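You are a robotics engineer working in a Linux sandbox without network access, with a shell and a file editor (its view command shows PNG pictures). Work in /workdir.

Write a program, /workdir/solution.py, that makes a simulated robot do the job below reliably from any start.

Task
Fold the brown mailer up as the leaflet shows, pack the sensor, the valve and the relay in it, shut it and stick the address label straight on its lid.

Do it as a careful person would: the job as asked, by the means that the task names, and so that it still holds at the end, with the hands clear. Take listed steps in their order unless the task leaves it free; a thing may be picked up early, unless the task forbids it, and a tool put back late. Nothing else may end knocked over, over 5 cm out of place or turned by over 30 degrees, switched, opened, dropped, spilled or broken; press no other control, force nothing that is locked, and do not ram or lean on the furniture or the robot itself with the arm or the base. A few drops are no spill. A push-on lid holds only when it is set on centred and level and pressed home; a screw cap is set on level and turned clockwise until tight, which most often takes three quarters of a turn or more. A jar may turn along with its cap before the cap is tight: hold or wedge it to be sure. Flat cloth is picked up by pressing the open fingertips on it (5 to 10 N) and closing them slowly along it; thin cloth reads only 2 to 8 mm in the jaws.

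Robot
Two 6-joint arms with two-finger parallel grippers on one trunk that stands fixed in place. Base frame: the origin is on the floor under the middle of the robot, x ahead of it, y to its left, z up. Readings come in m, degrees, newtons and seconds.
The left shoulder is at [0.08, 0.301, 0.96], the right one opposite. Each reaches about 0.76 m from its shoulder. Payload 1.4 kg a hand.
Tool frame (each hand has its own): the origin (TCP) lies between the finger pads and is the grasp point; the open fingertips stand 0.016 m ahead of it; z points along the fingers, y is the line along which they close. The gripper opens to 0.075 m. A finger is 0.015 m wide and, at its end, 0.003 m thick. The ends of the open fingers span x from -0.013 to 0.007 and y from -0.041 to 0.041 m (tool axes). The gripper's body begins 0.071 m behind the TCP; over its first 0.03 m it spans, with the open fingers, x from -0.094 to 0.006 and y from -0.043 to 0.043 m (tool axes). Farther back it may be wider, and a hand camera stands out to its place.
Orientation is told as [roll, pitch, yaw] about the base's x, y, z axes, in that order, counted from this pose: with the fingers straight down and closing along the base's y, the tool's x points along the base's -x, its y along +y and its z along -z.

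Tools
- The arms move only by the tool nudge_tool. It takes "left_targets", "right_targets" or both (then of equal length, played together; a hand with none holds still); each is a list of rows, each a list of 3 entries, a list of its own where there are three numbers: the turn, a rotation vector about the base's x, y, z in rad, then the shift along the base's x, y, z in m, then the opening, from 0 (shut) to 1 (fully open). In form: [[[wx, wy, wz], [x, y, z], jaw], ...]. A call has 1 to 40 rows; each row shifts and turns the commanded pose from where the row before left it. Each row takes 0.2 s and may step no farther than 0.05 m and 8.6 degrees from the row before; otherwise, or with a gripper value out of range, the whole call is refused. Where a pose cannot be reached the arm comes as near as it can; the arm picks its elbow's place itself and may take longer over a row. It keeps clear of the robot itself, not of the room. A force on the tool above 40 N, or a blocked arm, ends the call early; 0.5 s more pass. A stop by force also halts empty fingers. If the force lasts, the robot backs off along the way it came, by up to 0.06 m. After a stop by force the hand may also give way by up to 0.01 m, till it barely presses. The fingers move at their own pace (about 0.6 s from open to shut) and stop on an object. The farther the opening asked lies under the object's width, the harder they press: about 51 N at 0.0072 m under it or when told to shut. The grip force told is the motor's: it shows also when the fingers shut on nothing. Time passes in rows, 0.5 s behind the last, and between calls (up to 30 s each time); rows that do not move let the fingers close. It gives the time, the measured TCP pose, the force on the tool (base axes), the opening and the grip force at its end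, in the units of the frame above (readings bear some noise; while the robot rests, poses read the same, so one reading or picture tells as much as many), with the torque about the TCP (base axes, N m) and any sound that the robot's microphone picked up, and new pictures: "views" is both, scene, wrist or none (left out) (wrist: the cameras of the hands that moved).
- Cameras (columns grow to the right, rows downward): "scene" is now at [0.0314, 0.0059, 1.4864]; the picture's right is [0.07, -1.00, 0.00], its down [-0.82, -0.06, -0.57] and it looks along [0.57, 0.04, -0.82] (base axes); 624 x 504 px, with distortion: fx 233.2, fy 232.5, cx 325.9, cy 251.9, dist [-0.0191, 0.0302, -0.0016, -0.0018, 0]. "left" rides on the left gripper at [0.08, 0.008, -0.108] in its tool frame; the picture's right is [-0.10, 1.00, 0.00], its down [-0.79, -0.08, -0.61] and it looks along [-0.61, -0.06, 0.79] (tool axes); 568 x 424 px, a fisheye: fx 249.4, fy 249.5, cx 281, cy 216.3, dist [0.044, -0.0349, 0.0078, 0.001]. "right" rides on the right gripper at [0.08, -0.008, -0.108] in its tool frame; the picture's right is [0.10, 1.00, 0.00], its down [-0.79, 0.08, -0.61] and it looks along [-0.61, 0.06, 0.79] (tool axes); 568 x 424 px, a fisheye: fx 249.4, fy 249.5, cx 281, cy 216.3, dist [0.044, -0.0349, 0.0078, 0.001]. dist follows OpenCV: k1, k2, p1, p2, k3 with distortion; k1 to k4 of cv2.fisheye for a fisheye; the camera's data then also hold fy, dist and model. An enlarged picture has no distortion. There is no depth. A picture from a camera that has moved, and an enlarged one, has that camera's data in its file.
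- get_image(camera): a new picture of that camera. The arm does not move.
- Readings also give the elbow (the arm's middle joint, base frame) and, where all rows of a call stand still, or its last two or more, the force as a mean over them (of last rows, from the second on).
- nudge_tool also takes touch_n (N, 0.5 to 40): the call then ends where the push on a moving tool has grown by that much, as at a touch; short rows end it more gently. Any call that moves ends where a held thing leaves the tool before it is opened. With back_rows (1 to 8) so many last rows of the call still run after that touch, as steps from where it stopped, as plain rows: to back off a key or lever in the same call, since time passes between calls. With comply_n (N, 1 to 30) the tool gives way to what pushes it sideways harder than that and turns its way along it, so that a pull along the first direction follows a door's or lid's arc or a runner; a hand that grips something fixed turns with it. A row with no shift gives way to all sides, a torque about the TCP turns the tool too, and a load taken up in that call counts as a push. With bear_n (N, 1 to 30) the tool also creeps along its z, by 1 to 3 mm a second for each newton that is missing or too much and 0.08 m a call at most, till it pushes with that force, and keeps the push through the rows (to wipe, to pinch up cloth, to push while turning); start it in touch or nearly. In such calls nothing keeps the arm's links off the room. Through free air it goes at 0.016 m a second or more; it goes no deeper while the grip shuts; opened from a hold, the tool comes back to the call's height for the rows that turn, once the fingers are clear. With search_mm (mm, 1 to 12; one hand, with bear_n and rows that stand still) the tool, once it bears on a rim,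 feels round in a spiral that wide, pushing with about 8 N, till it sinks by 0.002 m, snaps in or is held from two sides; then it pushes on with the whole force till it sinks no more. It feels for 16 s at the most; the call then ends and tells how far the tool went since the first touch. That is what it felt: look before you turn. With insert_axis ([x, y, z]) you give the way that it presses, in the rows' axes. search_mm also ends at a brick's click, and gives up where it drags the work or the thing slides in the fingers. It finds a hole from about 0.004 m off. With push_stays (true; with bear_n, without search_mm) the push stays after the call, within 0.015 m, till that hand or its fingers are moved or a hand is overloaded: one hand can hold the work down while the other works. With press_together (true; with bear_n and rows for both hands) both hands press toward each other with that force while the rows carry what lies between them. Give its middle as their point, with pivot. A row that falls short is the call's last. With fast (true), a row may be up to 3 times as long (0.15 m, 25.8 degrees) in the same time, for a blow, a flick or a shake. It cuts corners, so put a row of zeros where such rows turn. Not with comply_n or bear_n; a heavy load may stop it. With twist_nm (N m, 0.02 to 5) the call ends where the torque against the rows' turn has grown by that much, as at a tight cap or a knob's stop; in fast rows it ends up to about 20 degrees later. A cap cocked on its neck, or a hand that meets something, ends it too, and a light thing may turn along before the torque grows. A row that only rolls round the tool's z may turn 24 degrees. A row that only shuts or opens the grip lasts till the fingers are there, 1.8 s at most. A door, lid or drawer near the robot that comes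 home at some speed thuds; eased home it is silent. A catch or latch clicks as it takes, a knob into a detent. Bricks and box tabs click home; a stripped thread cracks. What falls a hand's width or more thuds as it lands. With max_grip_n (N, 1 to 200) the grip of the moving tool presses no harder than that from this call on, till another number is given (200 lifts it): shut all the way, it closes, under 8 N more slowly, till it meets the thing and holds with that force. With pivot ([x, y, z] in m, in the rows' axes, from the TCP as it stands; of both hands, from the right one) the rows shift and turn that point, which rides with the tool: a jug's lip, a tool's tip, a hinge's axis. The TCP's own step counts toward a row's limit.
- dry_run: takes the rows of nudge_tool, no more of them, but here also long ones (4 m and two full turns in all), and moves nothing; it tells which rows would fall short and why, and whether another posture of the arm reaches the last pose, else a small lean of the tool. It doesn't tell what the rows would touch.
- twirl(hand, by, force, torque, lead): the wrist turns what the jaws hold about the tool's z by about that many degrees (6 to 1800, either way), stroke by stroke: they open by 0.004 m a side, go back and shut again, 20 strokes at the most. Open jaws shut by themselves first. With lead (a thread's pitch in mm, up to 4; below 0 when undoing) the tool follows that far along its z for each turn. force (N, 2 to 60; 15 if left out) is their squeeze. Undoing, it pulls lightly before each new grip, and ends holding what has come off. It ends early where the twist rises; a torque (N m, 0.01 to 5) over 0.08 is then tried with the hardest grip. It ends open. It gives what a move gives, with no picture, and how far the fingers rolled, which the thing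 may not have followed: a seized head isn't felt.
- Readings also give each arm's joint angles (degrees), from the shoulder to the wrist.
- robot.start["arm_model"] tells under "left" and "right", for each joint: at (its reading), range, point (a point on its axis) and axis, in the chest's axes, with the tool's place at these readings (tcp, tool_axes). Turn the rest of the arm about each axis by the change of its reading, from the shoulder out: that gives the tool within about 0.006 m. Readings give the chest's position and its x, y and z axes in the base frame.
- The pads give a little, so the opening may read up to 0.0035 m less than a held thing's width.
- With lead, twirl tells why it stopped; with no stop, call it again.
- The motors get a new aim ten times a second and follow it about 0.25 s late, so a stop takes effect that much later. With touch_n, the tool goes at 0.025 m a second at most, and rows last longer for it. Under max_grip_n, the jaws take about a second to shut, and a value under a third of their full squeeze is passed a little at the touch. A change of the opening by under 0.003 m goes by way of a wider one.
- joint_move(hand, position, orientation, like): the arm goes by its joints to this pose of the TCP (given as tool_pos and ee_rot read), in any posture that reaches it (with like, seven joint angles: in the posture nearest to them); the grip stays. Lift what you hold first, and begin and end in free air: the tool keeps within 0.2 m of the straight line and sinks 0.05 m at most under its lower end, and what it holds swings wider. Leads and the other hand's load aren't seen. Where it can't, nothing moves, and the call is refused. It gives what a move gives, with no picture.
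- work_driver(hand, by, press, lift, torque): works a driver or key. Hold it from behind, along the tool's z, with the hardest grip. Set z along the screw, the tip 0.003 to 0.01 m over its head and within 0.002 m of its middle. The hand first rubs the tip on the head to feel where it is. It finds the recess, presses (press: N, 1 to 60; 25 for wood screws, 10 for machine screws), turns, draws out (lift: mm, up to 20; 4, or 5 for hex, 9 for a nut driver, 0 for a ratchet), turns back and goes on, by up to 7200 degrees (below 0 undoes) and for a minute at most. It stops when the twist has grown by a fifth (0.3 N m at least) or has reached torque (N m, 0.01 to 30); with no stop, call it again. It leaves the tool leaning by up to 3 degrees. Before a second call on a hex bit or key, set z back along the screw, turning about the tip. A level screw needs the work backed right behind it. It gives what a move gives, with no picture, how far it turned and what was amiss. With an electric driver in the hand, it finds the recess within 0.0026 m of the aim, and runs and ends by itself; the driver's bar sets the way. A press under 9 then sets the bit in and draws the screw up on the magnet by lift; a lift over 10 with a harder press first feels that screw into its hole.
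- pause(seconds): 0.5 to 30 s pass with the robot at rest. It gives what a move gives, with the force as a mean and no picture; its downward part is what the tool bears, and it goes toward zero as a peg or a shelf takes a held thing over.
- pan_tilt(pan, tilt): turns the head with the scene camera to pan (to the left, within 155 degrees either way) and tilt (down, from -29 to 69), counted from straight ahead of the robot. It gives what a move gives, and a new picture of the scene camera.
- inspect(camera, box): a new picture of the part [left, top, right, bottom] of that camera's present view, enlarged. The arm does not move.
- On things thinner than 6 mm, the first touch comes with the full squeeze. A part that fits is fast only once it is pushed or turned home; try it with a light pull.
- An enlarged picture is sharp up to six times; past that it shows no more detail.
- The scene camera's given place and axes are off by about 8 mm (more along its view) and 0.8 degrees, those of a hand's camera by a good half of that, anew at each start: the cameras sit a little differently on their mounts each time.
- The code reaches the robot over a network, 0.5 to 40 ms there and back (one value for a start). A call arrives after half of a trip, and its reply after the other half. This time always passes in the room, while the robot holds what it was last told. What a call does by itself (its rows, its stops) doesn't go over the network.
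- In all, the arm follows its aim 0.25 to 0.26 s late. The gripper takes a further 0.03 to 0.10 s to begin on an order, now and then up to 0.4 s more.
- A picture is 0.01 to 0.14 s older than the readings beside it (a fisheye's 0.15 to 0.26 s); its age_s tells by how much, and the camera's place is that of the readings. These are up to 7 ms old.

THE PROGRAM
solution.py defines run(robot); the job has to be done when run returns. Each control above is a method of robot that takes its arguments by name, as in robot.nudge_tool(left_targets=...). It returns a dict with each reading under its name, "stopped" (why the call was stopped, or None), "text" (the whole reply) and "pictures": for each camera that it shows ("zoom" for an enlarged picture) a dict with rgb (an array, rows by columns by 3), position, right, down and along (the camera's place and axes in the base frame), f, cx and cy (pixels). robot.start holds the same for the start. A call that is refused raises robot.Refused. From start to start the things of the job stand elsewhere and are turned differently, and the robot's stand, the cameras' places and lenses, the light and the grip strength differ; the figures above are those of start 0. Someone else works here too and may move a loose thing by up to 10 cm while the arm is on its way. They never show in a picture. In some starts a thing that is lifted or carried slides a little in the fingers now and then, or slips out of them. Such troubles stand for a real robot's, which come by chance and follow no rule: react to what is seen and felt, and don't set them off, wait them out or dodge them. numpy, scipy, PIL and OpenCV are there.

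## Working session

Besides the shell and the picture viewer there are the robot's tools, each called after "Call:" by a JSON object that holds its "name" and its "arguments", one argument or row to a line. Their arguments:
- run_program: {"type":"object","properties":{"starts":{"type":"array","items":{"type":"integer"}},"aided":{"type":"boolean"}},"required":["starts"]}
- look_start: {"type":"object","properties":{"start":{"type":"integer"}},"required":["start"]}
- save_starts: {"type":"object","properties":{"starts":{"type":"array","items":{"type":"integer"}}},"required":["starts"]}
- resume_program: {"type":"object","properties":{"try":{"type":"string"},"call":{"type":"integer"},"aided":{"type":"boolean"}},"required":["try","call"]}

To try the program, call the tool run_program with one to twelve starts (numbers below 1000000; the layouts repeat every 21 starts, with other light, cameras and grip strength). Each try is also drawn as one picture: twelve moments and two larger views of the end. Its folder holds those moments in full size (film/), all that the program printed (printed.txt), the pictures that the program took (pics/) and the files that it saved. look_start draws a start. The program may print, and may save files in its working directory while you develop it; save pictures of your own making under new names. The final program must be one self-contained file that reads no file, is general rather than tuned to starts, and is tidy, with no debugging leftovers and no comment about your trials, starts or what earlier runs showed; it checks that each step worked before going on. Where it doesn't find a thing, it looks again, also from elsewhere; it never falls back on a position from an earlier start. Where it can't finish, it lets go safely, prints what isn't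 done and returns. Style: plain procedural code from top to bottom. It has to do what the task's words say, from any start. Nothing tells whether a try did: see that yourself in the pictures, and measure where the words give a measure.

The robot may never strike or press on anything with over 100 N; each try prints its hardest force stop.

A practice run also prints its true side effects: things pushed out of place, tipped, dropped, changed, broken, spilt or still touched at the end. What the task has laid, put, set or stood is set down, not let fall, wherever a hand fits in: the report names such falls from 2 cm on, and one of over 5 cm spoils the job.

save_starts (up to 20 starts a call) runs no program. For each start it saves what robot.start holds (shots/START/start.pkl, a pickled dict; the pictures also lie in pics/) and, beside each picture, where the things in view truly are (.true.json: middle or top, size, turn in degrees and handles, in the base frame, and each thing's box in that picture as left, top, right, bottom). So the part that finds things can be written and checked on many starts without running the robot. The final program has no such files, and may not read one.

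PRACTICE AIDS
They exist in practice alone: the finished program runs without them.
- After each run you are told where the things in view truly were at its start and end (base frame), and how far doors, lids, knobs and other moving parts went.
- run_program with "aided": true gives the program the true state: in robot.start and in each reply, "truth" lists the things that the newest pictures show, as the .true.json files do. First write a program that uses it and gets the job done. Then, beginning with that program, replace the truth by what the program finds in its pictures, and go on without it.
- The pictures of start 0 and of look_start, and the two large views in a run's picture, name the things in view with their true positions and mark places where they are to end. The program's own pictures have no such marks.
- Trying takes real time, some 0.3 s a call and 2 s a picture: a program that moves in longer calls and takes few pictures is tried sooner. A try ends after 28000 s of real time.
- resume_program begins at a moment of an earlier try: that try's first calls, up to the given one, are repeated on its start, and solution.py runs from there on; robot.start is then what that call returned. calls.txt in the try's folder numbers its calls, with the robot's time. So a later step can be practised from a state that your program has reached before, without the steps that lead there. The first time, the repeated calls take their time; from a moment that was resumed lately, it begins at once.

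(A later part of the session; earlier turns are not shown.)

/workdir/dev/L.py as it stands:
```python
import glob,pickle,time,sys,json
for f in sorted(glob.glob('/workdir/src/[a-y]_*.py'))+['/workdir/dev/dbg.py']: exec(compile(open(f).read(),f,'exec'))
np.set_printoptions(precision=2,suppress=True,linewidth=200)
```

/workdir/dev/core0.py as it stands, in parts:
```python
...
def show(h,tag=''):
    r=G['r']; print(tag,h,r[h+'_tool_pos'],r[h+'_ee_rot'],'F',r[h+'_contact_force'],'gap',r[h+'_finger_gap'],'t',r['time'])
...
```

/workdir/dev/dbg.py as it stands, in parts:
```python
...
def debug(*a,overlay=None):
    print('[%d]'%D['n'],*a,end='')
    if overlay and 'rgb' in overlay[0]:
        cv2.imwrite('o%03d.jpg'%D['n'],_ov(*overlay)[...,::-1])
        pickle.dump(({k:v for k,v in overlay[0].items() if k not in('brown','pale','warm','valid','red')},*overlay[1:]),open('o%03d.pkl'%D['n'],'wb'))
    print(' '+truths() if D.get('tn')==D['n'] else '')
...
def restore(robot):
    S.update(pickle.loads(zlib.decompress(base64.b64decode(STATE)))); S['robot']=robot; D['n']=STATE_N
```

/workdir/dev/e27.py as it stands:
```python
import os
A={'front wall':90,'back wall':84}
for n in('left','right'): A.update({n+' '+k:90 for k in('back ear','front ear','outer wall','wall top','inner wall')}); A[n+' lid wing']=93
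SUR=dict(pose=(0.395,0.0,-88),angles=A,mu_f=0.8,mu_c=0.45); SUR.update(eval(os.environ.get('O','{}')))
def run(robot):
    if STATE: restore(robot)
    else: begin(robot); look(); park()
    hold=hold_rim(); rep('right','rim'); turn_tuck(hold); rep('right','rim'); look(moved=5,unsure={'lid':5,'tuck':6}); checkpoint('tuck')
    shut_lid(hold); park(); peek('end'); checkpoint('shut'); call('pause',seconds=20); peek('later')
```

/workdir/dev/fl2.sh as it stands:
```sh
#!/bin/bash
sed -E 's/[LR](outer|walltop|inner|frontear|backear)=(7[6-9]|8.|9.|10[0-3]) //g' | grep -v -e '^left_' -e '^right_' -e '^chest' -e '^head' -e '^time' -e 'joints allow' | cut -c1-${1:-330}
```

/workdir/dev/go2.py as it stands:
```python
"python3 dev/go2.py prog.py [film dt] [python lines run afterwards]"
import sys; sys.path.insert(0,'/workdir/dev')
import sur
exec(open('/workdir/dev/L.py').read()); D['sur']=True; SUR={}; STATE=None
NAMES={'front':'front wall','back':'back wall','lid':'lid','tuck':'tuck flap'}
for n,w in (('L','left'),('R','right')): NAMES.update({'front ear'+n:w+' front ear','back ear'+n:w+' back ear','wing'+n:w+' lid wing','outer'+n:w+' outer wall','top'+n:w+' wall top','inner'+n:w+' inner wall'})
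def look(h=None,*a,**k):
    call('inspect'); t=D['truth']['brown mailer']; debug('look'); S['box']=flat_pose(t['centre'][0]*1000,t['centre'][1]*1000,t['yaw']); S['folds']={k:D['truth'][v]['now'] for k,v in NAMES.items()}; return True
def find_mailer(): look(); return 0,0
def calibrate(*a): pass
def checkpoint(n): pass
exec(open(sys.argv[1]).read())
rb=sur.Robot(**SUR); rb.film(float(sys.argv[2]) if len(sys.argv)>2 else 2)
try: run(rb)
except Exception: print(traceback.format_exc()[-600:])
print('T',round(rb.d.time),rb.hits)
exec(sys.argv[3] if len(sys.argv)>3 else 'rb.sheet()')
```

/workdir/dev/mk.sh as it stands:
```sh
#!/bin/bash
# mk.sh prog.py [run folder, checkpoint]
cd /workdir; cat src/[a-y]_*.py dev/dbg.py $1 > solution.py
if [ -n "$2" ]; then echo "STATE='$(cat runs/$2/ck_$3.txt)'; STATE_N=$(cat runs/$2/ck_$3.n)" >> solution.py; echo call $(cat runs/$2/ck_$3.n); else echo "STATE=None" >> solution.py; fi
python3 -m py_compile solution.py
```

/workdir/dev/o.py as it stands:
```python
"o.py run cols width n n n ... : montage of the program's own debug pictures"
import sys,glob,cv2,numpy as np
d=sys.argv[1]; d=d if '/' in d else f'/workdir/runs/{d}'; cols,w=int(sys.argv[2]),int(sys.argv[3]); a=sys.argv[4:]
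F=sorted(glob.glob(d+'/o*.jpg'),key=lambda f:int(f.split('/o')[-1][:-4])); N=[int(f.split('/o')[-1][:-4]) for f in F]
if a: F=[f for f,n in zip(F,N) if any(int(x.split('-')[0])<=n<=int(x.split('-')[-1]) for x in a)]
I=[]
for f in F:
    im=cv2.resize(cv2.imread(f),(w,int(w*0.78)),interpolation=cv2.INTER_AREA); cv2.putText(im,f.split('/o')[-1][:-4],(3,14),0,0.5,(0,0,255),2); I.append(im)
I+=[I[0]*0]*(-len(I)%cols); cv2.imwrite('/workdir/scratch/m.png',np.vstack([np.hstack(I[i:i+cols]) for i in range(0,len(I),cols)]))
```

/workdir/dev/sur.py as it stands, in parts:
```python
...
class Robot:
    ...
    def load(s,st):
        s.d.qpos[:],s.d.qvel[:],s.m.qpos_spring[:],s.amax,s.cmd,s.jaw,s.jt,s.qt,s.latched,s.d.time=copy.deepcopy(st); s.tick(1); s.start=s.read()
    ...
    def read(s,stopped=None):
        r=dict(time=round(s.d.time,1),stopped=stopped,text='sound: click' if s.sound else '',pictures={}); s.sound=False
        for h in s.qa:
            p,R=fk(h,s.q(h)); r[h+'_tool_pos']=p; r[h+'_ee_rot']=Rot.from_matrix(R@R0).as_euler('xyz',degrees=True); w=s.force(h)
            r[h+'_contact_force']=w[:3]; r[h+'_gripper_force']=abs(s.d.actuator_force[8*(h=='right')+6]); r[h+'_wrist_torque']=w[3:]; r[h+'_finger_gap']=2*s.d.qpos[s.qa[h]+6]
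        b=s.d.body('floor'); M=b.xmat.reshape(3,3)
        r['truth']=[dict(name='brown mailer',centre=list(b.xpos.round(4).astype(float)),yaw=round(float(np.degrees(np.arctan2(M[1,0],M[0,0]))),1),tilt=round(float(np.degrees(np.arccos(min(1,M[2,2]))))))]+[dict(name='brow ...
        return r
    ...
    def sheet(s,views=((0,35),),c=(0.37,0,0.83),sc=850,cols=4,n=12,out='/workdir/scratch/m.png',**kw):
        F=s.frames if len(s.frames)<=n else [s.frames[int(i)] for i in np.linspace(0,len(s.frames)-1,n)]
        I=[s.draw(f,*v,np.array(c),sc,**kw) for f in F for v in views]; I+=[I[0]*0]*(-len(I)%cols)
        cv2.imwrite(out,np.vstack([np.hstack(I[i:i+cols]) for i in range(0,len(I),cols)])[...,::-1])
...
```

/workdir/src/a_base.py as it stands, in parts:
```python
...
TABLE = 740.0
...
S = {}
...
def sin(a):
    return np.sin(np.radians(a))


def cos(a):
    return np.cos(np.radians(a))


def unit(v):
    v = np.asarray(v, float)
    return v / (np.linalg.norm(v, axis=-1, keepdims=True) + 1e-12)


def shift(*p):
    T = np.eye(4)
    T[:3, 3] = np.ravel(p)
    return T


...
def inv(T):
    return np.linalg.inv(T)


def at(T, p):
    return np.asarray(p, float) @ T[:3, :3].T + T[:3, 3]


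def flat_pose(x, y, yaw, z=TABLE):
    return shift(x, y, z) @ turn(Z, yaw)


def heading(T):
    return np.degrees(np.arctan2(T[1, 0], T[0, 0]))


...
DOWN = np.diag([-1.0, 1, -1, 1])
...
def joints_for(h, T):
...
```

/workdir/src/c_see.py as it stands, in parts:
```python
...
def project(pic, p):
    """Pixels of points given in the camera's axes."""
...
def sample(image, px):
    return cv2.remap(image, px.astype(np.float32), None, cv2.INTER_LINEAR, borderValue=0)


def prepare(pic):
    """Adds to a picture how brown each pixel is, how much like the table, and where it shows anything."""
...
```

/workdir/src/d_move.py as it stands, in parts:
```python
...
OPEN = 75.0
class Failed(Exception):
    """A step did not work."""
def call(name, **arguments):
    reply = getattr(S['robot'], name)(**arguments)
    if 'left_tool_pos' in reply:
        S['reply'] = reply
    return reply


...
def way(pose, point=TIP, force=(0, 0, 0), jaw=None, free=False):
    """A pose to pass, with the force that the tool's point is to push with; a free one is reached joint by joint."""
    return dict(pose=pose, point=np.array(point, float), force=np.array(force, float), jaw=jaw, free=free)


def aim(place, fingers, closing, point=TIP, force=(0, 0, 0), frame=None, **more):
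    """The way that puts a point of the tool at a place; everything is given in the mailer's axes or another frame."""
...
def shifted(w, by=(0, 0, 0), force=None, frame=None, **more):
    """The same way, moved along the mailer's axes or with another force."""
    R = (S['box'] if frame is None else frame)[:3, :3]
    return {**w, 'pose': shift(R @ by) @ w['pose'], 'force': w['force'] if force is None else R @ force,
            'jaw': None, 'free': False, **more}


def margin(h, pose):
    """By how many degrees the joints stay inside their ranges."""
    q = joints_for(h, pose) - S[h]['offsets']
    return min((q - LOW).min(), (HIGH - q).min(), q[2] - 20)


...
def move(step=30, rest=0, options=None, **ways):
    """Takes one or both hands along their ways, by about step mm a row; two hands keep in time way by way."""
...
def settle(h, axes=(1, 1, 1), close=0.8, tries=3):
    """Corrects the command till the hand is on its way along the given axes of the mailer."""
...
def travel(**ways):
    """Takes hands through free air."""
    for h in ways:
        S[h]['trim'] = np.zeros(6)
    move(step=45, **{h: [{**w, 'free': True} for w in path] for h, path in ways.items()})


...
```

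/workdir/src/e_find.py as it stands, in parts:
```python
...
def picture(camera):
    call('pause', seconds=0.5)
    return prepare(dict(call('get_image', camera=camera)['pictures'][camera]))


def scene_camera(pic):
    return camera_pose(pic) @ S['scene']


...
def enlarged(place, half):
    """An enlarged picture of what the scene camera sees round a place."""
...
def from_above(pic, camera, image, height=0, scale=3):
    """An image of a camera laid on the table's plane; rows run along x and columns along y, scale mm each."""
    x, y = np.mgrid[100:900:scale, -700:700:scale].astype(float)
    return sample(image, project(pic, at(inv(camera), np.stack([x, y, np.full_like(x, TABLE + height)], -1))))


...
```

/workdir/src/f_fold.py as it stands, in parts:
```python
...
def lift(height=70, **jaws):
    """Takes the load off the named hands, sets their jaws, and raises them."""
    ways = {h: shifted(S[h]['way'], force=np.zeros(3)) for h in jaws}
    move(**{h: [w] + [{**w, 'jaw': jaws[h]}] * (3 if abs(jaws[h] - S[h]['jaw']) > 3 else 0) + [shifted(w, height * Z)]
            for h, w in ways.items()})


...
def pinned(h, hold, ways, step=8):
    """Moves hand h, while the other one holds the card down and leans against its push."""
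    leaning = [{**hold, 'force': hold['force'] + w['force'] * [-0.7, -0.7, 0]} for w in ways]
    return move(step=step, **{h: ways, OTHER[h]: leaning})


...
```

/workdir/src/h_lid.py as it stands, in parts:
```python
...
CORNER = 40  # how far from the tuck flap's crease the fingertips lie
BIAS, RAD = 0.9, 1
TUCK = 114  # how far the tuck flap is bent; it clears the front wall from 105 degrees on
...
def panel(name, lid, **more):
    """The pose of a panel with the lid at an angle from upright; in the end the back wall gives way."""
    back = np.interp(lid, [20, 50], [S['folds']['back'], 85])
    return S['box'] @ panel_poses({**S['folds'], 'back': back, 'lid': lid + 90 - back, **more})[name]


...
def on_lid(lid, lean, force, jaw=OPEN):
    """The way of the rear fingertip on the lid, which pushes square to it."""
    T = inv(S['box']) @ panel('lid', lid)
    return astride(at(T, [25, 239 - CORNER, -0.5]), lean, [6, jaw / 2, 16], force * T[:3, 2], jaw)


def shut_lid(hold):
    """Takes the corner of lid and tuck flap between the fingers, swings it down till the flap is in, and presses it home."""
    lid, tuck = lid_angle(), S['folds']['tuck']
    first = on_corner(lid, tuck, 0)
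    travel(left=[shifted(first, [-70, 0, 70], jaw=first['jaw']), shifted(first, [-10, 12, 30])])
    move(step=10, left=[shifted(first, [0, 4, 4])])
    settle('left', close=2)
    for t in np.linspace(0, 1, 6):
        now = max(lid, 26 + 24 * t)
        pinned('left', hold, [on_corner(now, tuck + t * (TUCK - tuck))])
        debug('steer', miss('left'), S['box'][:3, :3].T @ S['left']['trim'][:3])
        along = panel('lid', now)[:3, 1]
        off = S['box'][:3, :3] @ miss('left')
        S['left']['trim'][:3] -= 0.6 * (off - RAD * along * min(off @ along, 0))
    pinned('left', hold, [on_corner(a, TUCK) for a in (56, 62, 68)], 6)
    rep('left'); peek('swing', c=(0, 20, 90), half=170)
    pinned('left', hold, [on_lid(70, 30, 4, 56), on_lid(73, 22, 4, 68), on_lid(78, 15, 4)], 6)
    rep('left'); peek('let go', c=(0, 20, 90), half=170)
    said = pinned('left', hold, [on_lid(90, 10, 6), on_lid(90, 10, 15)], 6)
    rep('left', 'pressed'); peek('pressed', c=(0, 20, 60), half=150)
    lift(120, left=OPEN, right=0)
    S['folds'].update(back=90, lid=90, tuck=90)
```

View /workdir/scratch/m.png

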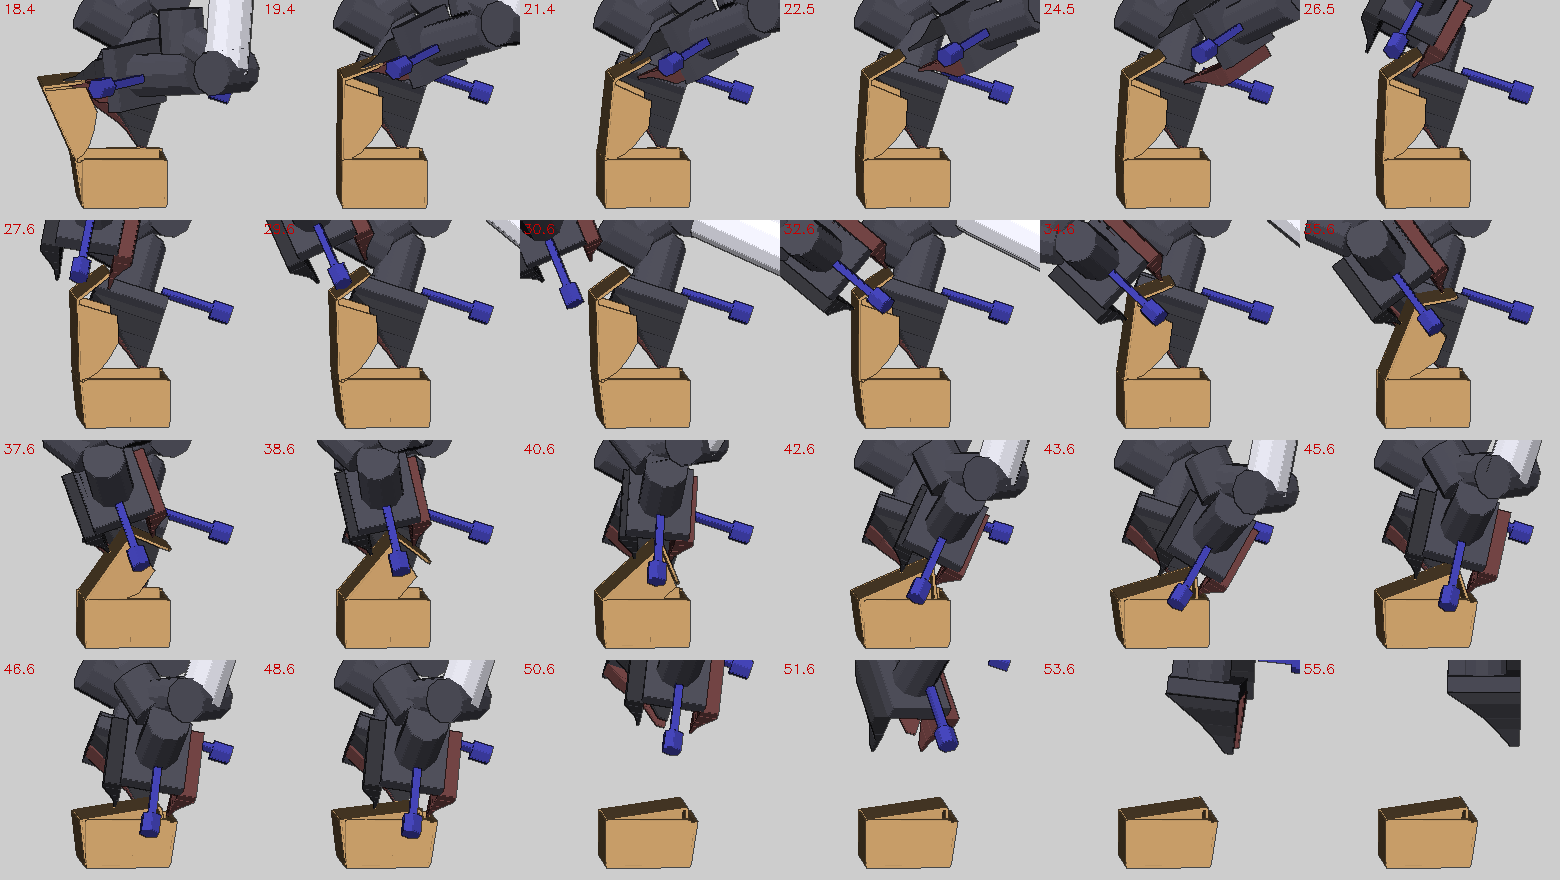

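```bash
cd /workdir; python3 - <<'E'
s=open('src/h_lid.py').read()
s=s.replace("BIAS, RAD = 0.9, 1","BIAS, RAD = 0.7, 1")
s=s.replace("    pinned('left', hold, [on_lid(70, 30, 4, 56), on_lid(73, 22, 4, 68), on_lid(78, 15, 4)], 6)","    S['left']['trim'] = trim\n    pinned('left', hold, [on_lid(70, 25, 3, 56), on_lid(73, 8, 3, 62), on_lid(78, -8, 4, 66)], 6)")
s=s.replace("    settle('left', close=2)\n    for t in np.linspace(0, 1, 6):","    settle('left', close=2)\n    trim = S['left']['trim'].copy()\n    for t in np.linspace(0, 1, 6):")
s=s.replace("[on_lid(90, 10, 6), on_lid(90, 10, 15)]","[on_lid(90, -10, 6, 66), on_lid(90, -10, 11, 66)]").replace("lift(120, left=OPEN, right=0)","lift(120, left=66, right=0)")
open('src/h_lid.py','w').write(s)
E
(O="dict(k=0.006)" python3 dev/go2.py dev/e27.py 1. pass | dev/fl2.sh 300) > /tmp/a & (O="dict(k=0.004,mu_f=0.3,imp=10)" python3 dev/go2.py dev/e27.py 2 pass | dev/fl2.sh 300) >/tmp/b; wait; cat /tmp/a /tmp/b | sed 's/[LR]lidwing=9[0-5] //g;s/front=9. //' | grep -e swing -e 'let go' -e 'pressed |' -e later -e '^T'; dev/mk.sh dev/e27.py 049_start1 flat
```

```text
[23] swing | back=82 lid=80 tuckflap=107 box[-0.  0.  1.] y-0 t0
[25] let go | front=82 back=91 lid=80 tuckflap=95 box[-0.  0.  1.] y-0 t0
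[27] pressed | front=82 back=91 lid=91 tuckflap=89 box[-0.  0.  1.] y-0 t0
[32] later | front=89 back=91 lid=91 tuckflap=89 box[-0.  0.  2.] y-0 t0
T 56 {'LIMIT left q4': (1.5, 31), 'left finger / tuck flap': (15.5, 14)}
[22] swing | back=82 lid=75 tuckflap=123 box[0. 2. 1.] y-1 t0
[24] let go | front=82 back=91 lid=83 tuckflap=94 box[0. 1. 1.] y-1 t0
[26] pressed | front=84 back=91 lid=91 tuckflap=89 box[0. 1. 1.] y-1 t0
[31] later | front=82 back=88 lid=47 tuckflap=62 box[-0.  1.  2.] y-1 t0
T 55 {'LIMIT left q4': (1.5, 30), 'left finger / tuck flap': (16.9, 14), 'left palm / lid': (2.1, 41)}
call 275
```

Call:
{"name": "resume_program", "arguments": {
  "try": "049_start1",
  "call": 275,
  "aided": true
}}

```text
start 1: the program ran to its end; ended at 589 s after 37 calls; force stops 0; side effects: none; picture: runs/052_start1/film.png
truly, at the start (base frame, m): brown mailer middle [0.411, 0.009, 0.741], turned -79.0 degrees; sensor middle [0.532, 0.277, 0.748], turned 169.0 degrees; brown mailer inside top [0.415, 0.01, 0.743], turned -79.0 degrees; valve middle [0.412, 0.402, 0.749], turned -170.0 degrees; relay middle [0.496, 0.401, 0.75], turned -95.0 degrees; address label middle [0.513, -0.358, 0.815], turned -112.0 degrees; brown mailer left inner wall middle [0.375, 0.203, 0.741], turned to 0.0 degrees (shut 90.0, open 0.0); brown mailer left wall top middle [0.381, 0.168, 0.741], turned to 0.0 degrees (shut 90.0, open 0.0); brown mailer left outer wall middle [0.388, 0.133, 0.741], turned to -0.0 degrees (shut 90.0, open 0.0); brown mailer left front ear middle [0.301, 0.107, 0.741], turned to -0.0 degrees (shut 90.0, open 0.0); brown mailer left back ear middle [0.478, 0.14, 0.741], turned to 0.0 degrees (shut 90.0, open 0.0); label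 feeder middle [0.548, -0.372, 0.777], turned -112.0 degrees; brown mailer left lid wing middle [0.57, 0.147, 0.741], turned to 0.0 degrees (shut 90.0, open 0.0); brown mailer front wall middle [0.321, -0.008, 0.741], turned to 0.0 degrees (shut 90.0, open 0.0); brown mailer right inner wall middle [0.447, -0.185, 0.741], turned to 0.0 degrees (shut 90.0, open 0.0); brown mailer back wall middle [0.501, 0.026, 0.741], turned to -0.0 degrees (shut 90.0, open 0.0)
truly, at the end (base frame, m): brown mailer middle [0.38, -0.002, 0.741], turned -86.0 degrees; sensor middle [0.532, 0.277, 0.748], turned 169.0 degrees; brown mailer inside top [0.384, -0.002, 0.743], turned -86.0 degrees; valve middle [0.412, 0.402, 0.749], turned -170.0 degrees; relay middle [0.496, 0.401, 0.75], turned -95.0 degrees; address label middle [0.513, -0.358, 0.815], turned -112.0 degrees; label feeder middle [0.548, -0.372, 0.777], turned -112.0 degrees; brown mailer right wall top middle [0.387, -0.092, 0.807], turned to 82.1 degrees (shut 90.0, open 0.0); brown mailer right front ear middle [0.354, -0.094, 0.773], turned to 89.6 degrees (shut 90.0, open 0.0); brown mailer left wall top middle [0.374, 0.088, 0.807], turned to 80.5 degrees (shut 90.0, open 0.0); brown mailer right outer wall middle [0.387, -0.095, 0.774], turned to 89.6 degrees (shut 90.0, open 0.0); brown mailer left front ear middle [0.341, 0.085, 0.773], turned to 89.5 degrees (shut 90.0, open 0.0); brown mailer right inner wall middle [0.387, -0.088, 0.775], turned to 97.2 degrees (shut 90.0, open 0.0); brown mailer left outer wall middle [0.374, 0.091, 0.774], turned to 89.6 degrees (shut 90.0, open 0.0); brown mailer right lid wing middle [0.387, -0.083, 0.78], turned to 92.1 degrees (shut 90.0, open 0.0); brown mailer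 left inner wall middle [0.374, 0.084, 0.776], turned to 98.8 degrees (shut 90.0, open 0.0)
truly, parts that move: brown mailer left inner wall turns from 90 (shut) to 0 (open) degrees: 0 at the start, 0 to 98.8 on the way, 98.8 at the end; brown mailer left wall top turns from 90 (shut) to 0 (open) degrees: 0 at the start, 0 to 80.5 on the way, 80.5 at the end; brown mailer left outer wall turns from 90 (shut) to 0 (open) degrees: -0 at the start, -0 to 89.7 on the way, 89.6 at the end; brown mailer left front ear turns from 90 (shut) to 0 (open) degrees: -0 at the start, -0 to 89.5 on the way, 89.5 at the end; brown mailer left back ear turns from 90 (shut) to 0 (open) degrees: 0 at the start, 0 to 89.9 on the way, 89.9 at the end; brown mailer left lid wing turns from 90 (shut) to 0 (open) degrees: 0 at the start, 0 to 172 on the way, 91 at the end; brown mailer front wall turns from 90 (shut) to 0 (open) degrees: 0 at the start, 0 to 91.1 on the way, 89.5 at the end; brown mailer right inner wall turns from 90 (shut) to 0 (open) degrees: 0 at the start, 0 to 97.5 on the way, 97.2 at the end
ont=91 Lwalltop=80 box[-8. -8.  1.] y1 t0
[289] rim r at [ 89.7 -29.3  65.4] miss [-0.3 -4.3 -3.6] rot [-0.4  0.1  0.3] F [ 1.2  0.9 14.7] gap 0.2 grip 44
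[290] look None [-2.1 -0.1  0.   0.  -0.  -0.   0.   0.  -0.   2.1  0.2] 0.85 | Rwalltop=82 Router=90 Rinner=97 Rlidwing=92 Rbackear=90 front=91 Llidwing=91 lid=4 back=91 tuckflap=55 box[-9. -8.  1.] y1 t0
CHECKPOINT tuck call 290 t 534.8
[296] steer [ 0.8 -2.9  8.7] [ 4.4  2.2 10.1] | tuckflap=62 Rwalltop=82 Router=90 Rinner=97 Rlidwing=92 lid=18 Rbackear=90 Llidwing=91 front=91 back=91 box[-8. -7.  1.] y1 t0
[297] steer [ 0.9 -0.9  3.5] [3.9 3.9 4.9] | tuckflap=78 Rwalltop=82 Rlidwing=92 lid=24 Router=90 Rinner=97 Rbackear=90 Llidwing=91 front=91 back=91 box[-8. -7.  1.] y1 t0
[298] steer [ 0.2 -1.6 -1.5] [3.4 4.4 2.8] | tuckflap=90 Rwalltop=82 Rlidwing=92 lid=32 Router=90 Rinner=97 Rbackear=90 Llidwing=91 front=91 back=91 box[-8. -7.  1.] y1 t0
[299] steer [-1.2  1.9 -4.3] [3.3 5.4 3.5] | tuckflap=105 Rwalltop=82 Rlidwing=92 lid=38 Router=90 Rinner=97 Rbackear=90 Llidwing=91 front=91 back=91 box[-8. -7.  1.] y1 t0
[300] steer [-2.2  5.2 -4.6] [4.  6.1 4.1] | tuckflap=118 Rwalltop=82 Rlidwing=92 lid=43 Router=90 Rinner=97 Rbackear=90 Llidwing=91 front=91 back=91 box[-8. -7.  1.] y1 t0
[301] steer [-2.6  3.7 -6.8] [5.3 5.9 3.9] | tuckflap=125 Rlidwing=92 lid=52 Rwalltop=82 Router=90 Rinner=97 Rbackear=90 front=91 Llidwing=91 back=91 box[-8. -7.  1.] y1 t0
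[302]  l at [ 22.7 -14.9  76.5] miss [-2.3  8.5 -6.3] rot [0.  1.1 2.1] F [ 0.5 -1.3  2.8] gap 47.3 grip 2
[303] swing | tuckflap=128 lid=71 Rwalltop=82 Rlidwing=92 Router=90 Rinner=97 front=91 Rbackear=90 back=91 Llidwing=91 box[-8. -7.  1.] y1 t0
[304]  l at [24.6 -0.5 88.3] miss [-0.4  7.8  4.5] rot [2.5 0.5 1.6] F [-0.9 -1.5  3.1] gap 66.0 grip 0
[305] let go | Rwalltop=82 Rlidwing=92 tuckflap=102 lid=73 Rfrontear=90 Router=90 Rinner=97 front=90 Rbackear=90 Llidwing=91 box[-8. -9.  1.] y2 t0
[306] pressed l at [ 23.5 -10.   66.2] miss [-1.5  0.3 -2. ] rot [0.3 1.  1. ] F [-0.2 -1.8  9.6] gap 65.9 grip 0
[307] pressed | Rwalltop=82 lid=92 Rfrontear=90 Rlidwing=92 tuckflap=88 front=90 Router=90 Rinner=97 Rbackear=90 back=91 box[-8. -9.  1.] y2 t0
[310] end | Rwalltop=82 Lwalltop=80 Rfrontear=90 Lfrontear=90 Router=90 Louter=90 Rinner=97 Rlidwing=92 Linner=99 box[-9. -9.  1.] y2 t0
CHECKPOINT shut call 310 t 568.0
[312] later | Rwalltop=82 Rfrontear=90 Lwalltop=80 Router=90 Lfrontear=90 Rinner=97 Louter=90 Rlidwing=92 Linner=99 box[-9. -9.  1.] y2 t0
```

```bash
cd /workdir; python3 dev/o.py 052_start1 4 390; head -c 1200 runs/052_start1/printed.txt; python3 - <<'E'
import pickle
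f=open('/workdir/runs/052_start1/log.pkl','rb'); L=[]
while 1:
    try: L.append(pickle.load(f))
    except EOFError: break
for n,r in L[-9:]:
    print(n,[l for l in r['text'].split('\n') if 'heard' in l],[(t['name'][13:],t.get('now')) for t in r.get('truth',[]) if t['name'].endswith(('lid','flap'))])
print([t for t in L[-1][1]['truth'] if 'label' in t['name'] or t['name']=='brown mailer'])
E
```

```text
[280] rim r at [ 91.9 -29.4  65.5] miss [ 1.9 -4.4 -3.5] rot [-0.6 -0.6 -0.1] F [ 2.2 -1.4 17.2] gap 0.2 grip 44
[286] turned -30 l at [-39.3  93.2 171.3] miss [-1.3  3.6  3.3] rot [-0.2 -1.3  1.7] F [ 0.3 -2.3  3.2] gap 2.2 grip 58
[287] turned | Rwalltop=82 tuckflap=114 Llidwing=91 Router=90 Rinner=98 lid=-23 Rbackear=91 Rlidwing=92 front=91 Lwalltop=80 box[-8. -8.  1.] y1 t0
[289] rim r at [ 89.7 -29.3  65.4] miss [-0.3 -4.3 -3.6] rot [-0.4  0.1  0.3] F [ 1.2  0.9 14.7] gap 0.2 grip 44
[290] look None [-2.1 -0.1  0.   0.  -0.  -0.   0.   0.  -0.   2.1  0.2] 0.85 | Rwalltop=82 Router=90 Rinner=97 Rlidwing=92 Rbackear=90 front=91 Llidwing=91 lid=4 back=91 tuckflap=55 box[-9. -8.  1.] y1 t0
CHECKPOINT tuck call 290 t 534.8
[296] steer [ 0.8 -2.9  8.7] [ 4.4  2.2 10.1] | tuckflap=62 Rwalltop=82 Router=90 Rinner=97 Rlidwing=92 lid=18 Rbackear=90 Llidwing=91 front=91 back=91 box[-8. -7.  1.] y1 t0
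[297] steer [ 0.9 -0.9  3.5] [3.9 3.9 4.9] | tuckflap=78 Rwalltop=82 Rlidwing=92 lid=24 Router=90 Rinner=97 Rbackear=90 Llidwing=91 front=91 back=91 box[-8. -7.  1.] y1 t0
[298] steer [ 0.2 -1.6 -1.5] [3.4 4.4 2.8] | tuckflap=90 Rwalltop=82 Rlidwing=92 lid=32 Router=90 Rinner=97 Rbackear=90 nudge_tool [] [('tuck flap', 101.9), ('lid', 72.6)]
inspect [] [('tuck flap', 101.7), ('lid', 73.1)]
nudge_tool [] [('lid', 91.7), ('tuck flap', 87.9)]
inspect [] [('lid', 91.7), ('tuck flap', 87.9)]
nudge_tool [] [('lid', 91.7), ('tuck flap', 87.9)]
nudge_tool [] []
inspect [] []
pause [] []
inspect [] []
[{'name': 'brown mailer', 'centre': [0.38, -0.002, 0.741], 'size': [0.186, 0.118, 0.003], 'yaw': -86.0, 'tilt': 0, 'foot_top_z': [0.74, 0.743]}, {'name': 'address label', 'centre': [0.513, -0.358, 0.815], 'size': [0.06, 0.09, 0.0], 'yaw': -112.0, 'tilt': 0, 'foot_top_z': [0.814, 0.816]}, {'name': 'label feeder', 'centre': [0.548, -0.372, 0.777], 'size': [0.12, 0.118, 0.075], 'yaw': -112.0, 'tilt': 0, 'foot_top_z': [0.74, 0.815]}]
```

View /workdir/scratch/m.png

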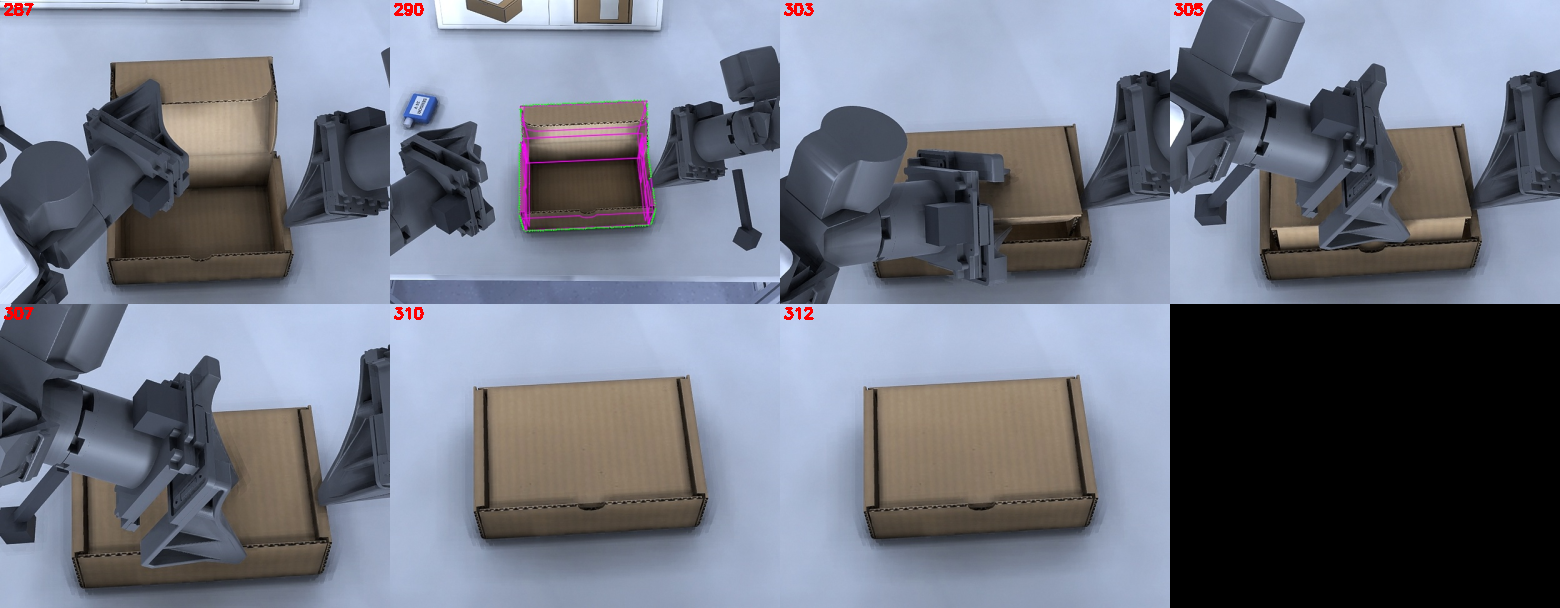

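```bash
cd /workdir; sed -i "s/BIAS, RAD = 0.7, 1/BIAS, RAD = 0.5, 1/; s/\[S\['folds'\]\['back'\], 85\])/[S['folds']['back'], 88])/" src/h_lid.py; cp -r src scratch/src_lidok
python3 - <<'E'
import json,glob,numpy as np
for n in range(20):
    T=json.load(open(glob.glob(f'/workdir/shots/{n}/pics/*scene*.true.json')[0]))
    T=T if isinstance(T,list) else T.get('things',T)
    d={t['name']:t for t in T}
    def f(k):
        t=d.get(k); return '%-18s'%('-' if not t else '(%d,%d,%d)'%(t['centre'][0]*1000,t['centre'][1]*1000,t['yaw']))
    print(n,*[f(k) for k in('brown mailer','address label','label feeder','sensor','valve','relay')],[k for k in d if not k.startswith('brown') and k not in('address label','label feeder','sensor','valve','relay')])
print(d['address label'],d['label feeder'],d['sensor'],d['valve'],d['relay'],sep='\n')
E
cat > dev/e29.py <<'E'
def run(robot):
    restore(robot)
    L=flat_pose(521,-358,-22,815)
    travel(right=[way(shift(250,-480,1000)@DOWN)])
    p=enlarged(L[:3,3],130); cv2.imwrite('o1.jpg',p['rgb'][...,::-1])
    for i,(pl,f,c) in enumerate((([-30,0,90],[0,0,-1],Y),([-120,0,30],[1,0,-0.6],Y),([-110,0,-5],[1,0,-0.25],Z),([-110,0,-5],[1,0,-0.25],-Z))):
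        w=aim(pl,f,c,frame=L,jaw=OPEN); print(margin('right',w['pose']),joints_for('right',w['pose']))
        if margin('right',w['pose'])>2:
            travel(right=[shifted(w,80*Z),w]); p=picture('right'); cv2.imwrite('o%d.jpg'%(i+2),p['rgb'][...,::-1])
            move(right=[shifted(w,80*Z)])
E
dev/mk.sh dev/e29.py 052_start1 shut
```

```text
0 (409,76,-54)       (511,-193,-111)    (546,-206,-111)    (376,499,24)       (571,357,37)       (295,419,100)      []
1 (411,9,-79)        (513,-358,-112)    (548,-372,-112)    (532,277,169)      (412,402,-170)     (496,401,-95)      []
2 (354,80,-106)      (435,-265,-116)    -                  (540,234,23)       (318,438,-50)      (483,371,-16)      []
3 (540,-35,41)       (356,-446,-78)     -                  (515,316,94)       (604,206,36)       (438,277,106)      []
4 (434,-101,-83)     (576,-438,-63)     -                  (366,317,-36)      (311,195,-79)      (608,121,1)        []
5 (375,-156,-58)     (546,-409,-54)     -                  (358,171,119)      (507,277,-22)      (504,167,134)      []
6 (448,-119,51)      (571,-378,-83)     (608,-373,-83)     (360,202,98)       (519,158,111)      (578,236,-174)     []
7 (338,-1,-98)       (506,-354,-60)     -                  (521,182,-88)      (513,368,58)       (464,457,-83)      []
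8 (453,-67,-68)      (413,-461,-59)     -                  (482,248,136)      (578,277,-152)     (592,194,34)       []
9 (371,-23,-95)      (569,-414,-105)    -                  (407,294,-88)      (479,212,-100)     (330,267,9)        []
10 (495,50,144)       (558,-380,-82)     -                  (477,463,-39)      (413,331,20)       (593,321,124)      []
11 (368,-7,-88)       (506,-389,-113)    -                  (412,376,-161)     (420,253,160)      (670,129,-123)     []
12 (434,-38,-122)     (389,-476,-60)     -                  (343,166,138)      (352,286,103)      (612,298,16)       []
13 (437,-119,-72)     (588,-373,-112)    -                  (412,259,-90)      (555,149,92)       (506,235,-4)       []
14 (447,-108,44)      (462,-415,-70)     -                  (609,274,51)       (401,317,-56)      (310,216,101)      []
15 (411,-156,-68)     (589,-462,-63)     -                  (393,136,171)      (575,208,137)      (764,190,121)      []
16 (309,81,-77)       (533,-230,-115)    -                  (476,338,-85)      (293,368,66)       (398,353,-64)      []
17 (429,-166,-92)     (492,-490,-105)    -                  (440,187,-90)      (559,115,114)      (601,203,156)      []
18 (328,38,-60)       (465,-396,-53)     -                  (407,380,40)       (319,337,-57)      (505,307,-98)      []
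19 (460,-156,-88)     (656,-424,-116)    -                  (573,171,71)       (648,69,-2)        (541,284,4)        []
call 310Traceback (most recent call last):
  File "<stdin>", line 9, in <module>
KeyError: 'label feeder'
```

Call:
{"name": "resume_program", "arguments": {
  "try": "052_start1",
  "call": 310,
  "aided": true
}}

```text
start 1: the program ran to its end; ended at 577 s after 6 calls; force stops 0; side effects: none; picture: runs/053_start1/film.png
truly, at the start (base frame, m): brown mailer middle [0.411, 0.009, 0.741], turned -79.0 degrees; sensor middle [0.532, 0.277, 0.748], turned 169.0 degrees; brown mailer inside top [0.415, 0.01, 0.743], turned -79.0 degrees; valve middle [0.412, 0.402, 0.749], turned -170.0 degrees; relay middle [0.496, 0.401, 0.75], turned -95.0 degrees; address label middle [0.513, -0.358, 0.815], turned -112.0 degrees; brown mailer left inner wall middle [0.375, 0.203, 0.741], turned to 0.0 degrees (shut 90.0, open 0.0); brown mailer left wall top middle [0.381, 0.168, 0.741], turned to 0.0 degrees (shut 90.0, open 0.0); brown mailer left outer wall middle [0.388, 0.133, 0.741], turned to -0.0 degrees (shut 90.0, open 0.0); brown mailer left front ear middle [0.301, 0.107, 0.741], turned to -0.0 degrees (shut 90.0, open 0.0); brown mailer left back ear middle [0.478, 0.14, 0.741], turned to 0.0 degrees (shut 90.0, open 0.0); label feeder middle [0.548, -0.372, 0.777], turned -112.0 degrees; brown mailer left lid wing middle [0.57, 0.147, 0.741], turned to 0.0 degrees (shut 90.0, open 0.0); brown mailer front wall middle [0.321, -0.008, 0.741], turned to 0.0 degrees (shut 90.0, open 0.0); brown mailer right inner wall middle [0.447, -0.185, 0.741], turned to 0.0 degrees (shut 90.0, open 0.0); brown mailer back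 wall middle [0.501, 0.026, 0.741], turned to -0.0 degrees (shut 90.0, open 0.0)
truly, at the end (base frame, m): brown mailer middle [0.38, -0.002, 0.741], turned -86.0 degrees; sensor middle [0.532, 0.277, 0.748], turned 169.0 degrees; valve middle [0.412, 0.402, 0.749], turned -170.0 degrees; relay middle [0.496, 0.401, 0.75], turned -95.0 degrees; address label middle [0.513, -0.358, 0.815], turned -112.0 degrees; label feeder middle [0.548, -0.372, 0.777], turned -112.0 degrees; brown mailer right wall top middle [0.387, -0.092, 0.807], turned to 82.1 degrees (shut 90.0, open 0.0); brown mailer right outer wall middle [0.387, -0.095, 0.774], turned to 89.6 degrees (shut 90.0, open 0.0); brown mailer right inner wall middle [0.387, -0.088, 0.775], turned to 97.2 degrees (shut 90.0, open 0.0); brown mailer right back ear middle [0.419, -0.09, 0.772], turned to 89.6 degrees (shut 90.0, open 0.0); brown mailer right lid wing middle [0.387, -0.083, 0.78], turned to 92.1 degrees (shut 90.0, open 0.0); brown mailer lid middle [0.381, -0.002, 0.804], turned to 91.7 degrees (shut 90.0, open 0.0); brown mailer back wall middle [0.439, 0.002, 0.774], turned to 90.6 degrees (shut 90.0, open 0.0); brown mailer tuck flap middle [0.324, -0.006, 0.773], turned to 87.9 degrees (shut 90.0, open 0.0); brown mailer front wall middle [0.321, -0.006, 0.774], turned to 89.5 degrees (shut 90.0, open 0.0); brown mailer left wall top middle [0.374, 0.088, 0.807], turned to 80.5 degrees (shut 90.0, open 0.0)
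truly, parts that move: brown mailer left inner wall turns from 90 (shut) to 0 (open) degrees: 0 at the start, 0 to 98.8 on the way, 98.8 at the end; brown mailer left wall top turns from 90 (shut) to 0 (open) degrees: 0 at the start, 0 to 80.5 on the way, 80.5 at the end; brown mailer left outer wall turns from 90 (shut) to 0 (open) degrees: -0 at the start, -0 to 89.7 on the way, 89.6 at the end; brown mailer left front ear turns from 90 (shut) to 0 (open) degrees: -0 at the start, -0 to 89.5 on the way, 89.5 at the end; brown mailer left back ear turns from 90 (shut) to 0 (open) degrees: 0 at the start, 0 to 89.5 on the way, 89.5 at the end; brown mailer left lid wing turns from 90 (shut) to 0 (open) degrees: 0 at the start, 0 to 91.1 on the way, 91 at the end; brown mailer front wall turns from 90 (shut) to 0 (open) degrees: 0 at the start, 0 to 91.1 on the way, 89.5 at the end; brown mailer right inner wall turns from 90 (shut) to 0 (open) degrees: 0 at the start, 0 to 97.5 on the way, 97.2 at the end
0.8836726091712279 [-7.6 52.4 42.2 85.4 90.  14.4]
18.236348791176 [  9.3   0.3 157.8 -33.  116.5  17.4]
-34.896465967040086 [   2.8   63.6  166.4 -124.6  114.    96.4]
-10.308576376874015 [  23.1   52.2  157.3 -100.   133.4  -76.3]
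```

```bash
cd /workdir; python3 dev/o.py 053_start1 2 760
```

```text
(no output)
```

View /workdir/scratch/m.png

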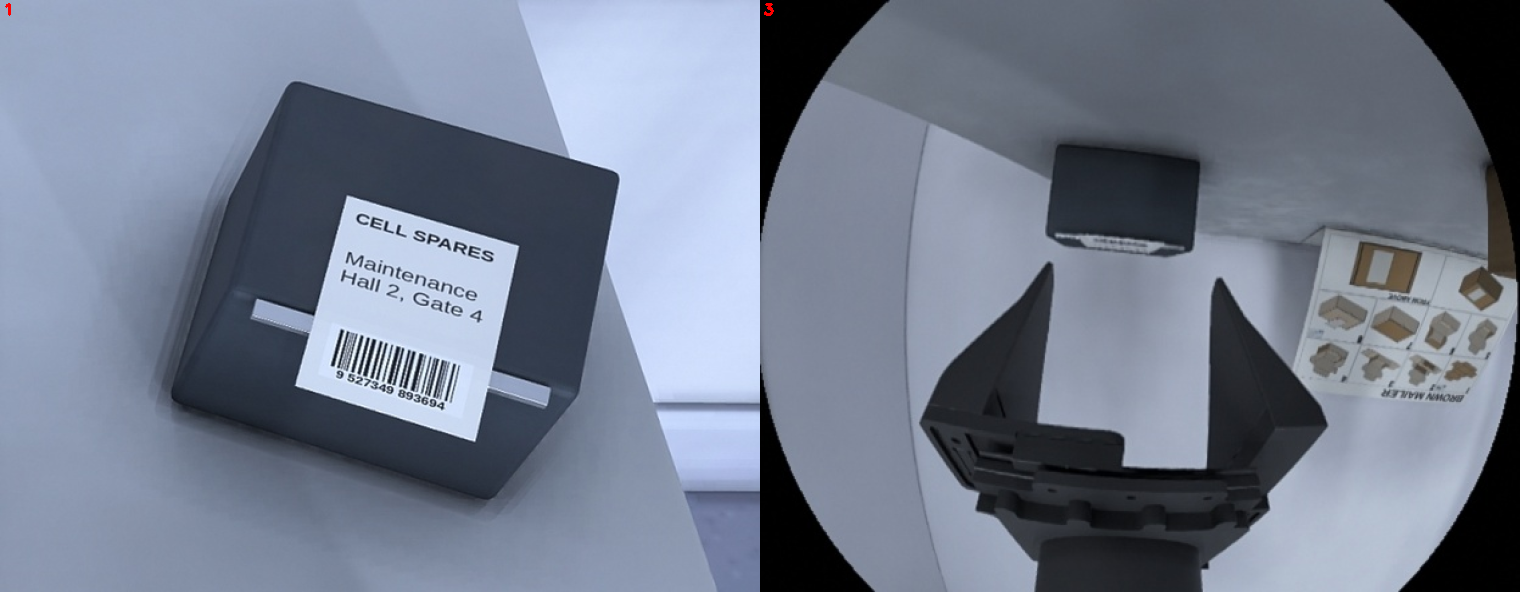

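```bash
cd /workdir; cat dev/L.py; cat > src/i_label.py <<'E'
# ---------------------------------------------------------------- the label
# Its own axes: the origin is its middle, x runs from its free end toward the feeder, z up.

FEEDER = 75.0


def best_places(score, count):
    """The highest peaks of a stack of score maps, as (score, map, row, column)."""
    top, peaks = score.max(0), []
    for _ in range(count):
        i, j = np.unravel_index(top.argmax(), top.shape)
        peaks.append((top[i, j], score[:, i, j].argmax(), i, j))
        cv2.circle(top, (int(j), int(i)), 15, -9, -1)
    return peaks


def label_guesses(pic):
    """Places where a pale oblong lies on a dark block."""
    grey = from_above(pic, scene_camera(pic), pic['rgb'].astype(np.float32).mean(2), FEEDER)
    grey = np.clip(grey / np.median(grey[60:160, 130:330]), 0.5, 0.9)
    x, y = np.mgrid[-105:106:3, -105:106:3]
    yaws, score = range(-60, 61, 6), []
    for yaw in yaws:
        u, v = x * cos(yaw) + y * sin(yaw), abs(y * cos(yaw) - x * sin(yaw))
        pale, dark = (abs(u) < 43) & (v < 28), (u > -10) & (u < 75) & (v < 54) & ((u > 49) | (v > 34))
        score.append(cv2.filter2D(grey, -1, pale / pale.sum() - dark / dark.sum()))
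    return [flat_pose(100 + 3 * i, -700 + 3 * j, yaws[k], TABLE + FEEDER) for s, k, i, j in best_places(np.array(score), 3) if s > 0.2]


def fit_label(pic, camera, guess, reaches=(9, 5, 3, 2, 2)):
    """The pose of the label in its plane, from its pale rim; None where that does not show."""
    t = np.linspace(-0.9, 0.9, 20)[:, None]
    sides = ((45 * X, 30 * Y), (-45 * X, 30 * Y), (30 * Y, 45 * X), (-30 * Y, 45 * X))
    rim, out = np.vstack([a + t * b for a, b in sides]), np.vstack([unit(a) + 0 * t for a, _ in sides])
    grey = np.log(pic['rgb'].astype(np.float32).mean(2) + 10)
    for reach in reaches:
        steps = np.arange(-reach - 1, reach + 1.1, 0.25)
        line = sample(grey, project(pic, at(inv(camera) @ guess, rim[:, None] + steps[:, None] * out[:, None])))
        fall = (line[:, :-8] - line[:, 8:]).clip(0) * (line[:, :-8] > np.percentile(line, 75) - 0.3)
        steps = steps[4:-4]
        weight = (fall - 0.6 * fall.max(1, keepdims=True)).clip(0) * (abs(steps - steps[fall.argmax(1), None]) < 2)
        offset, good = weight @ steps / (weight.sum(1) + 1e-9), fall.max(1) > 0.12
        J = np.column_stack([out[:, :2], np.radians(np.cross(rim, out)[:, 2])])[good]
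        fit = least_squares(lambda v: np.r_[J @ v - offset[good], v / 20], np.zeros(3), loss='cauchy', f_scale=reach / 3)
        guess = guess @ flat_pose(*fit.x, 0)
    debug('label', guess[:3, 3], round(heading(guess), 1), (abs(fit.fun[:-3]) < 1.2).sum())
    return guess if (abs(fit.fun[:-3]) < 1.2).sum() > 0.55 * len(rim) else None


def find_label():
    for pan, tilt in ((-25, 55), (-40, 48), (-10, 62)):
        S['view'] = prepare(dict(call('pan_tilt', pan=pan, tilt=tilt)['pictures']['scene']))
        for guess in label_guesses(S['view']):
            pic = enlarged(guess[:3, 3], 130)
            label = fit_label(pic, scene_camera(pic), guess)
            if label is not None:
                return label
    raise Failed('the label is not to be seen')
E
cat > /tmp/t.py <<'E'
exec(open('/workdir/dev/L.py').read())
import json,glob
S['scene']=np.eye(4)
for n in range(20):
    st=pickle.load(open(f'/workdir/shots/{n}/start.pkl','rb')); pic=prepare(dict(st['pictures']['scene']))
    T=json.load(open(glob.glob(f'/workdir/shots/{n}/pics/*scene*.true.json')[0])); T=T if isinstance(T,list) else T.get('things',T); t=[t for t in T if t['name']=='address label'][0]
    print(n,[((g[:3,3]-np.array(t['centre'])*1000)[:2].round().tolist(),round(heading(g)-t['yaw']-90)) for g in label_guesses(pic)])
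E
python3 /tmp/t.py
```

```text
import glob,pickle,time,sys,json
for f in sorted(glob.glob('/workdir/src/[a-y]_*.py'))+['/workdir/dev/dbg.py']: exec(compile(open(f).read(),f,'exec'))
np.set_printoptions(precision=2,suppress=True,linewidth=200)
0 [([216.0, 891.0], 15), ([-156.0, -360.0], -9), ([3.0, 3.0], -3)]
1 [([-170.0, -276.0], -38), ([10.0, -6.0], -2), ([-137.0, -180.0], -2)]
2 [([-335.0, 654.0], -34), ([109.0, 843.0], -28), ([-95.0, 606.0], 44)]
3 [([128.0, 1012.0], 36), ([-256.0, 85.0], 48), ([-82.0, -242.0], -36)]
4 [([-476.0, 62.0], 33), ([-197.0, 227.0], -33), ([-128.0, 68.0], -3)]
5 [([10.0, -6.0], 0), ([214.0, -30.0], 24), ([-95.0, 24.0], 24)]
6 [([-6.0, -1.0], -1), ([-471.0, 809.0], -67), ([-471.0, -55.0], 53)]
7 [([-142.0, 329.0], -36), ([-298.0, 1043.0], 12), ([-406.0, -10.0], 30)]
8 [([-22.0, 7.0], 5), ([-52.0, 1102.0], 29), ([-7.0, 301.0], -49)]
9 [([-469.0, 26.0], 75), ([245.0, 986.0], -45), ([-160.0, 254.0], 3)]
10 [([-209.0, 352.0], -14), ([-203.0, 1078.0], -14), ([-284.0, 1009.0], 40)]
11 [([-31.0, 691.0], 59), ([-157.0, 1087.0], 17), ([212.0, 715.0], 83)]
12 [([62.0, 751.0], 6), ([-289.0, 115.0], 30), ([-37.0, 355.0], -42)]
13 [([-275.0, 195.0], 10), ([-158.0, 1071.0], 22), ([-287.0, 93.0], 52)]
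14 [([16.0, -12.0], -2), ([-32.0, 195.0], -56), ([-65.0, 933.0], 28)]
15 [([-15.0, -7.0], 9), ([-117.0, 140.0], -63), ([168.0, -43.0], 33)]
16 [([-151.0, 685.0], 61), ([-106.0, 928.0], 25), ([-412.0, 922.0], 49)]
17 [([-176.0, 1092.0], 69), ([1.0, 0.0], 39), ([-11.0, 228.0], -15)]
18 [([-365.0, 26.0], 23), ([364.0, 971.0], -97), ([46.0, 752.0], 5)]
19 [([-184.0, 117.0], -10), ([-241.0, 570.0], 56), ([95.0, -81.0], 86)]
```

```bash
cd /workdir; cat > /tmp/t.py <<'E'
exec(open('/workdir/dev/L.py').read())
I=[pickle.load(open(f'/workdir/shots/{n}/start.pkl','rb'))['pictures']['scene']['rgb'] for n in (2,3,7,12,15,19)]
sheet(I,3,520)
E
python3 /tmp/t.py
```

```text
(no output)
```

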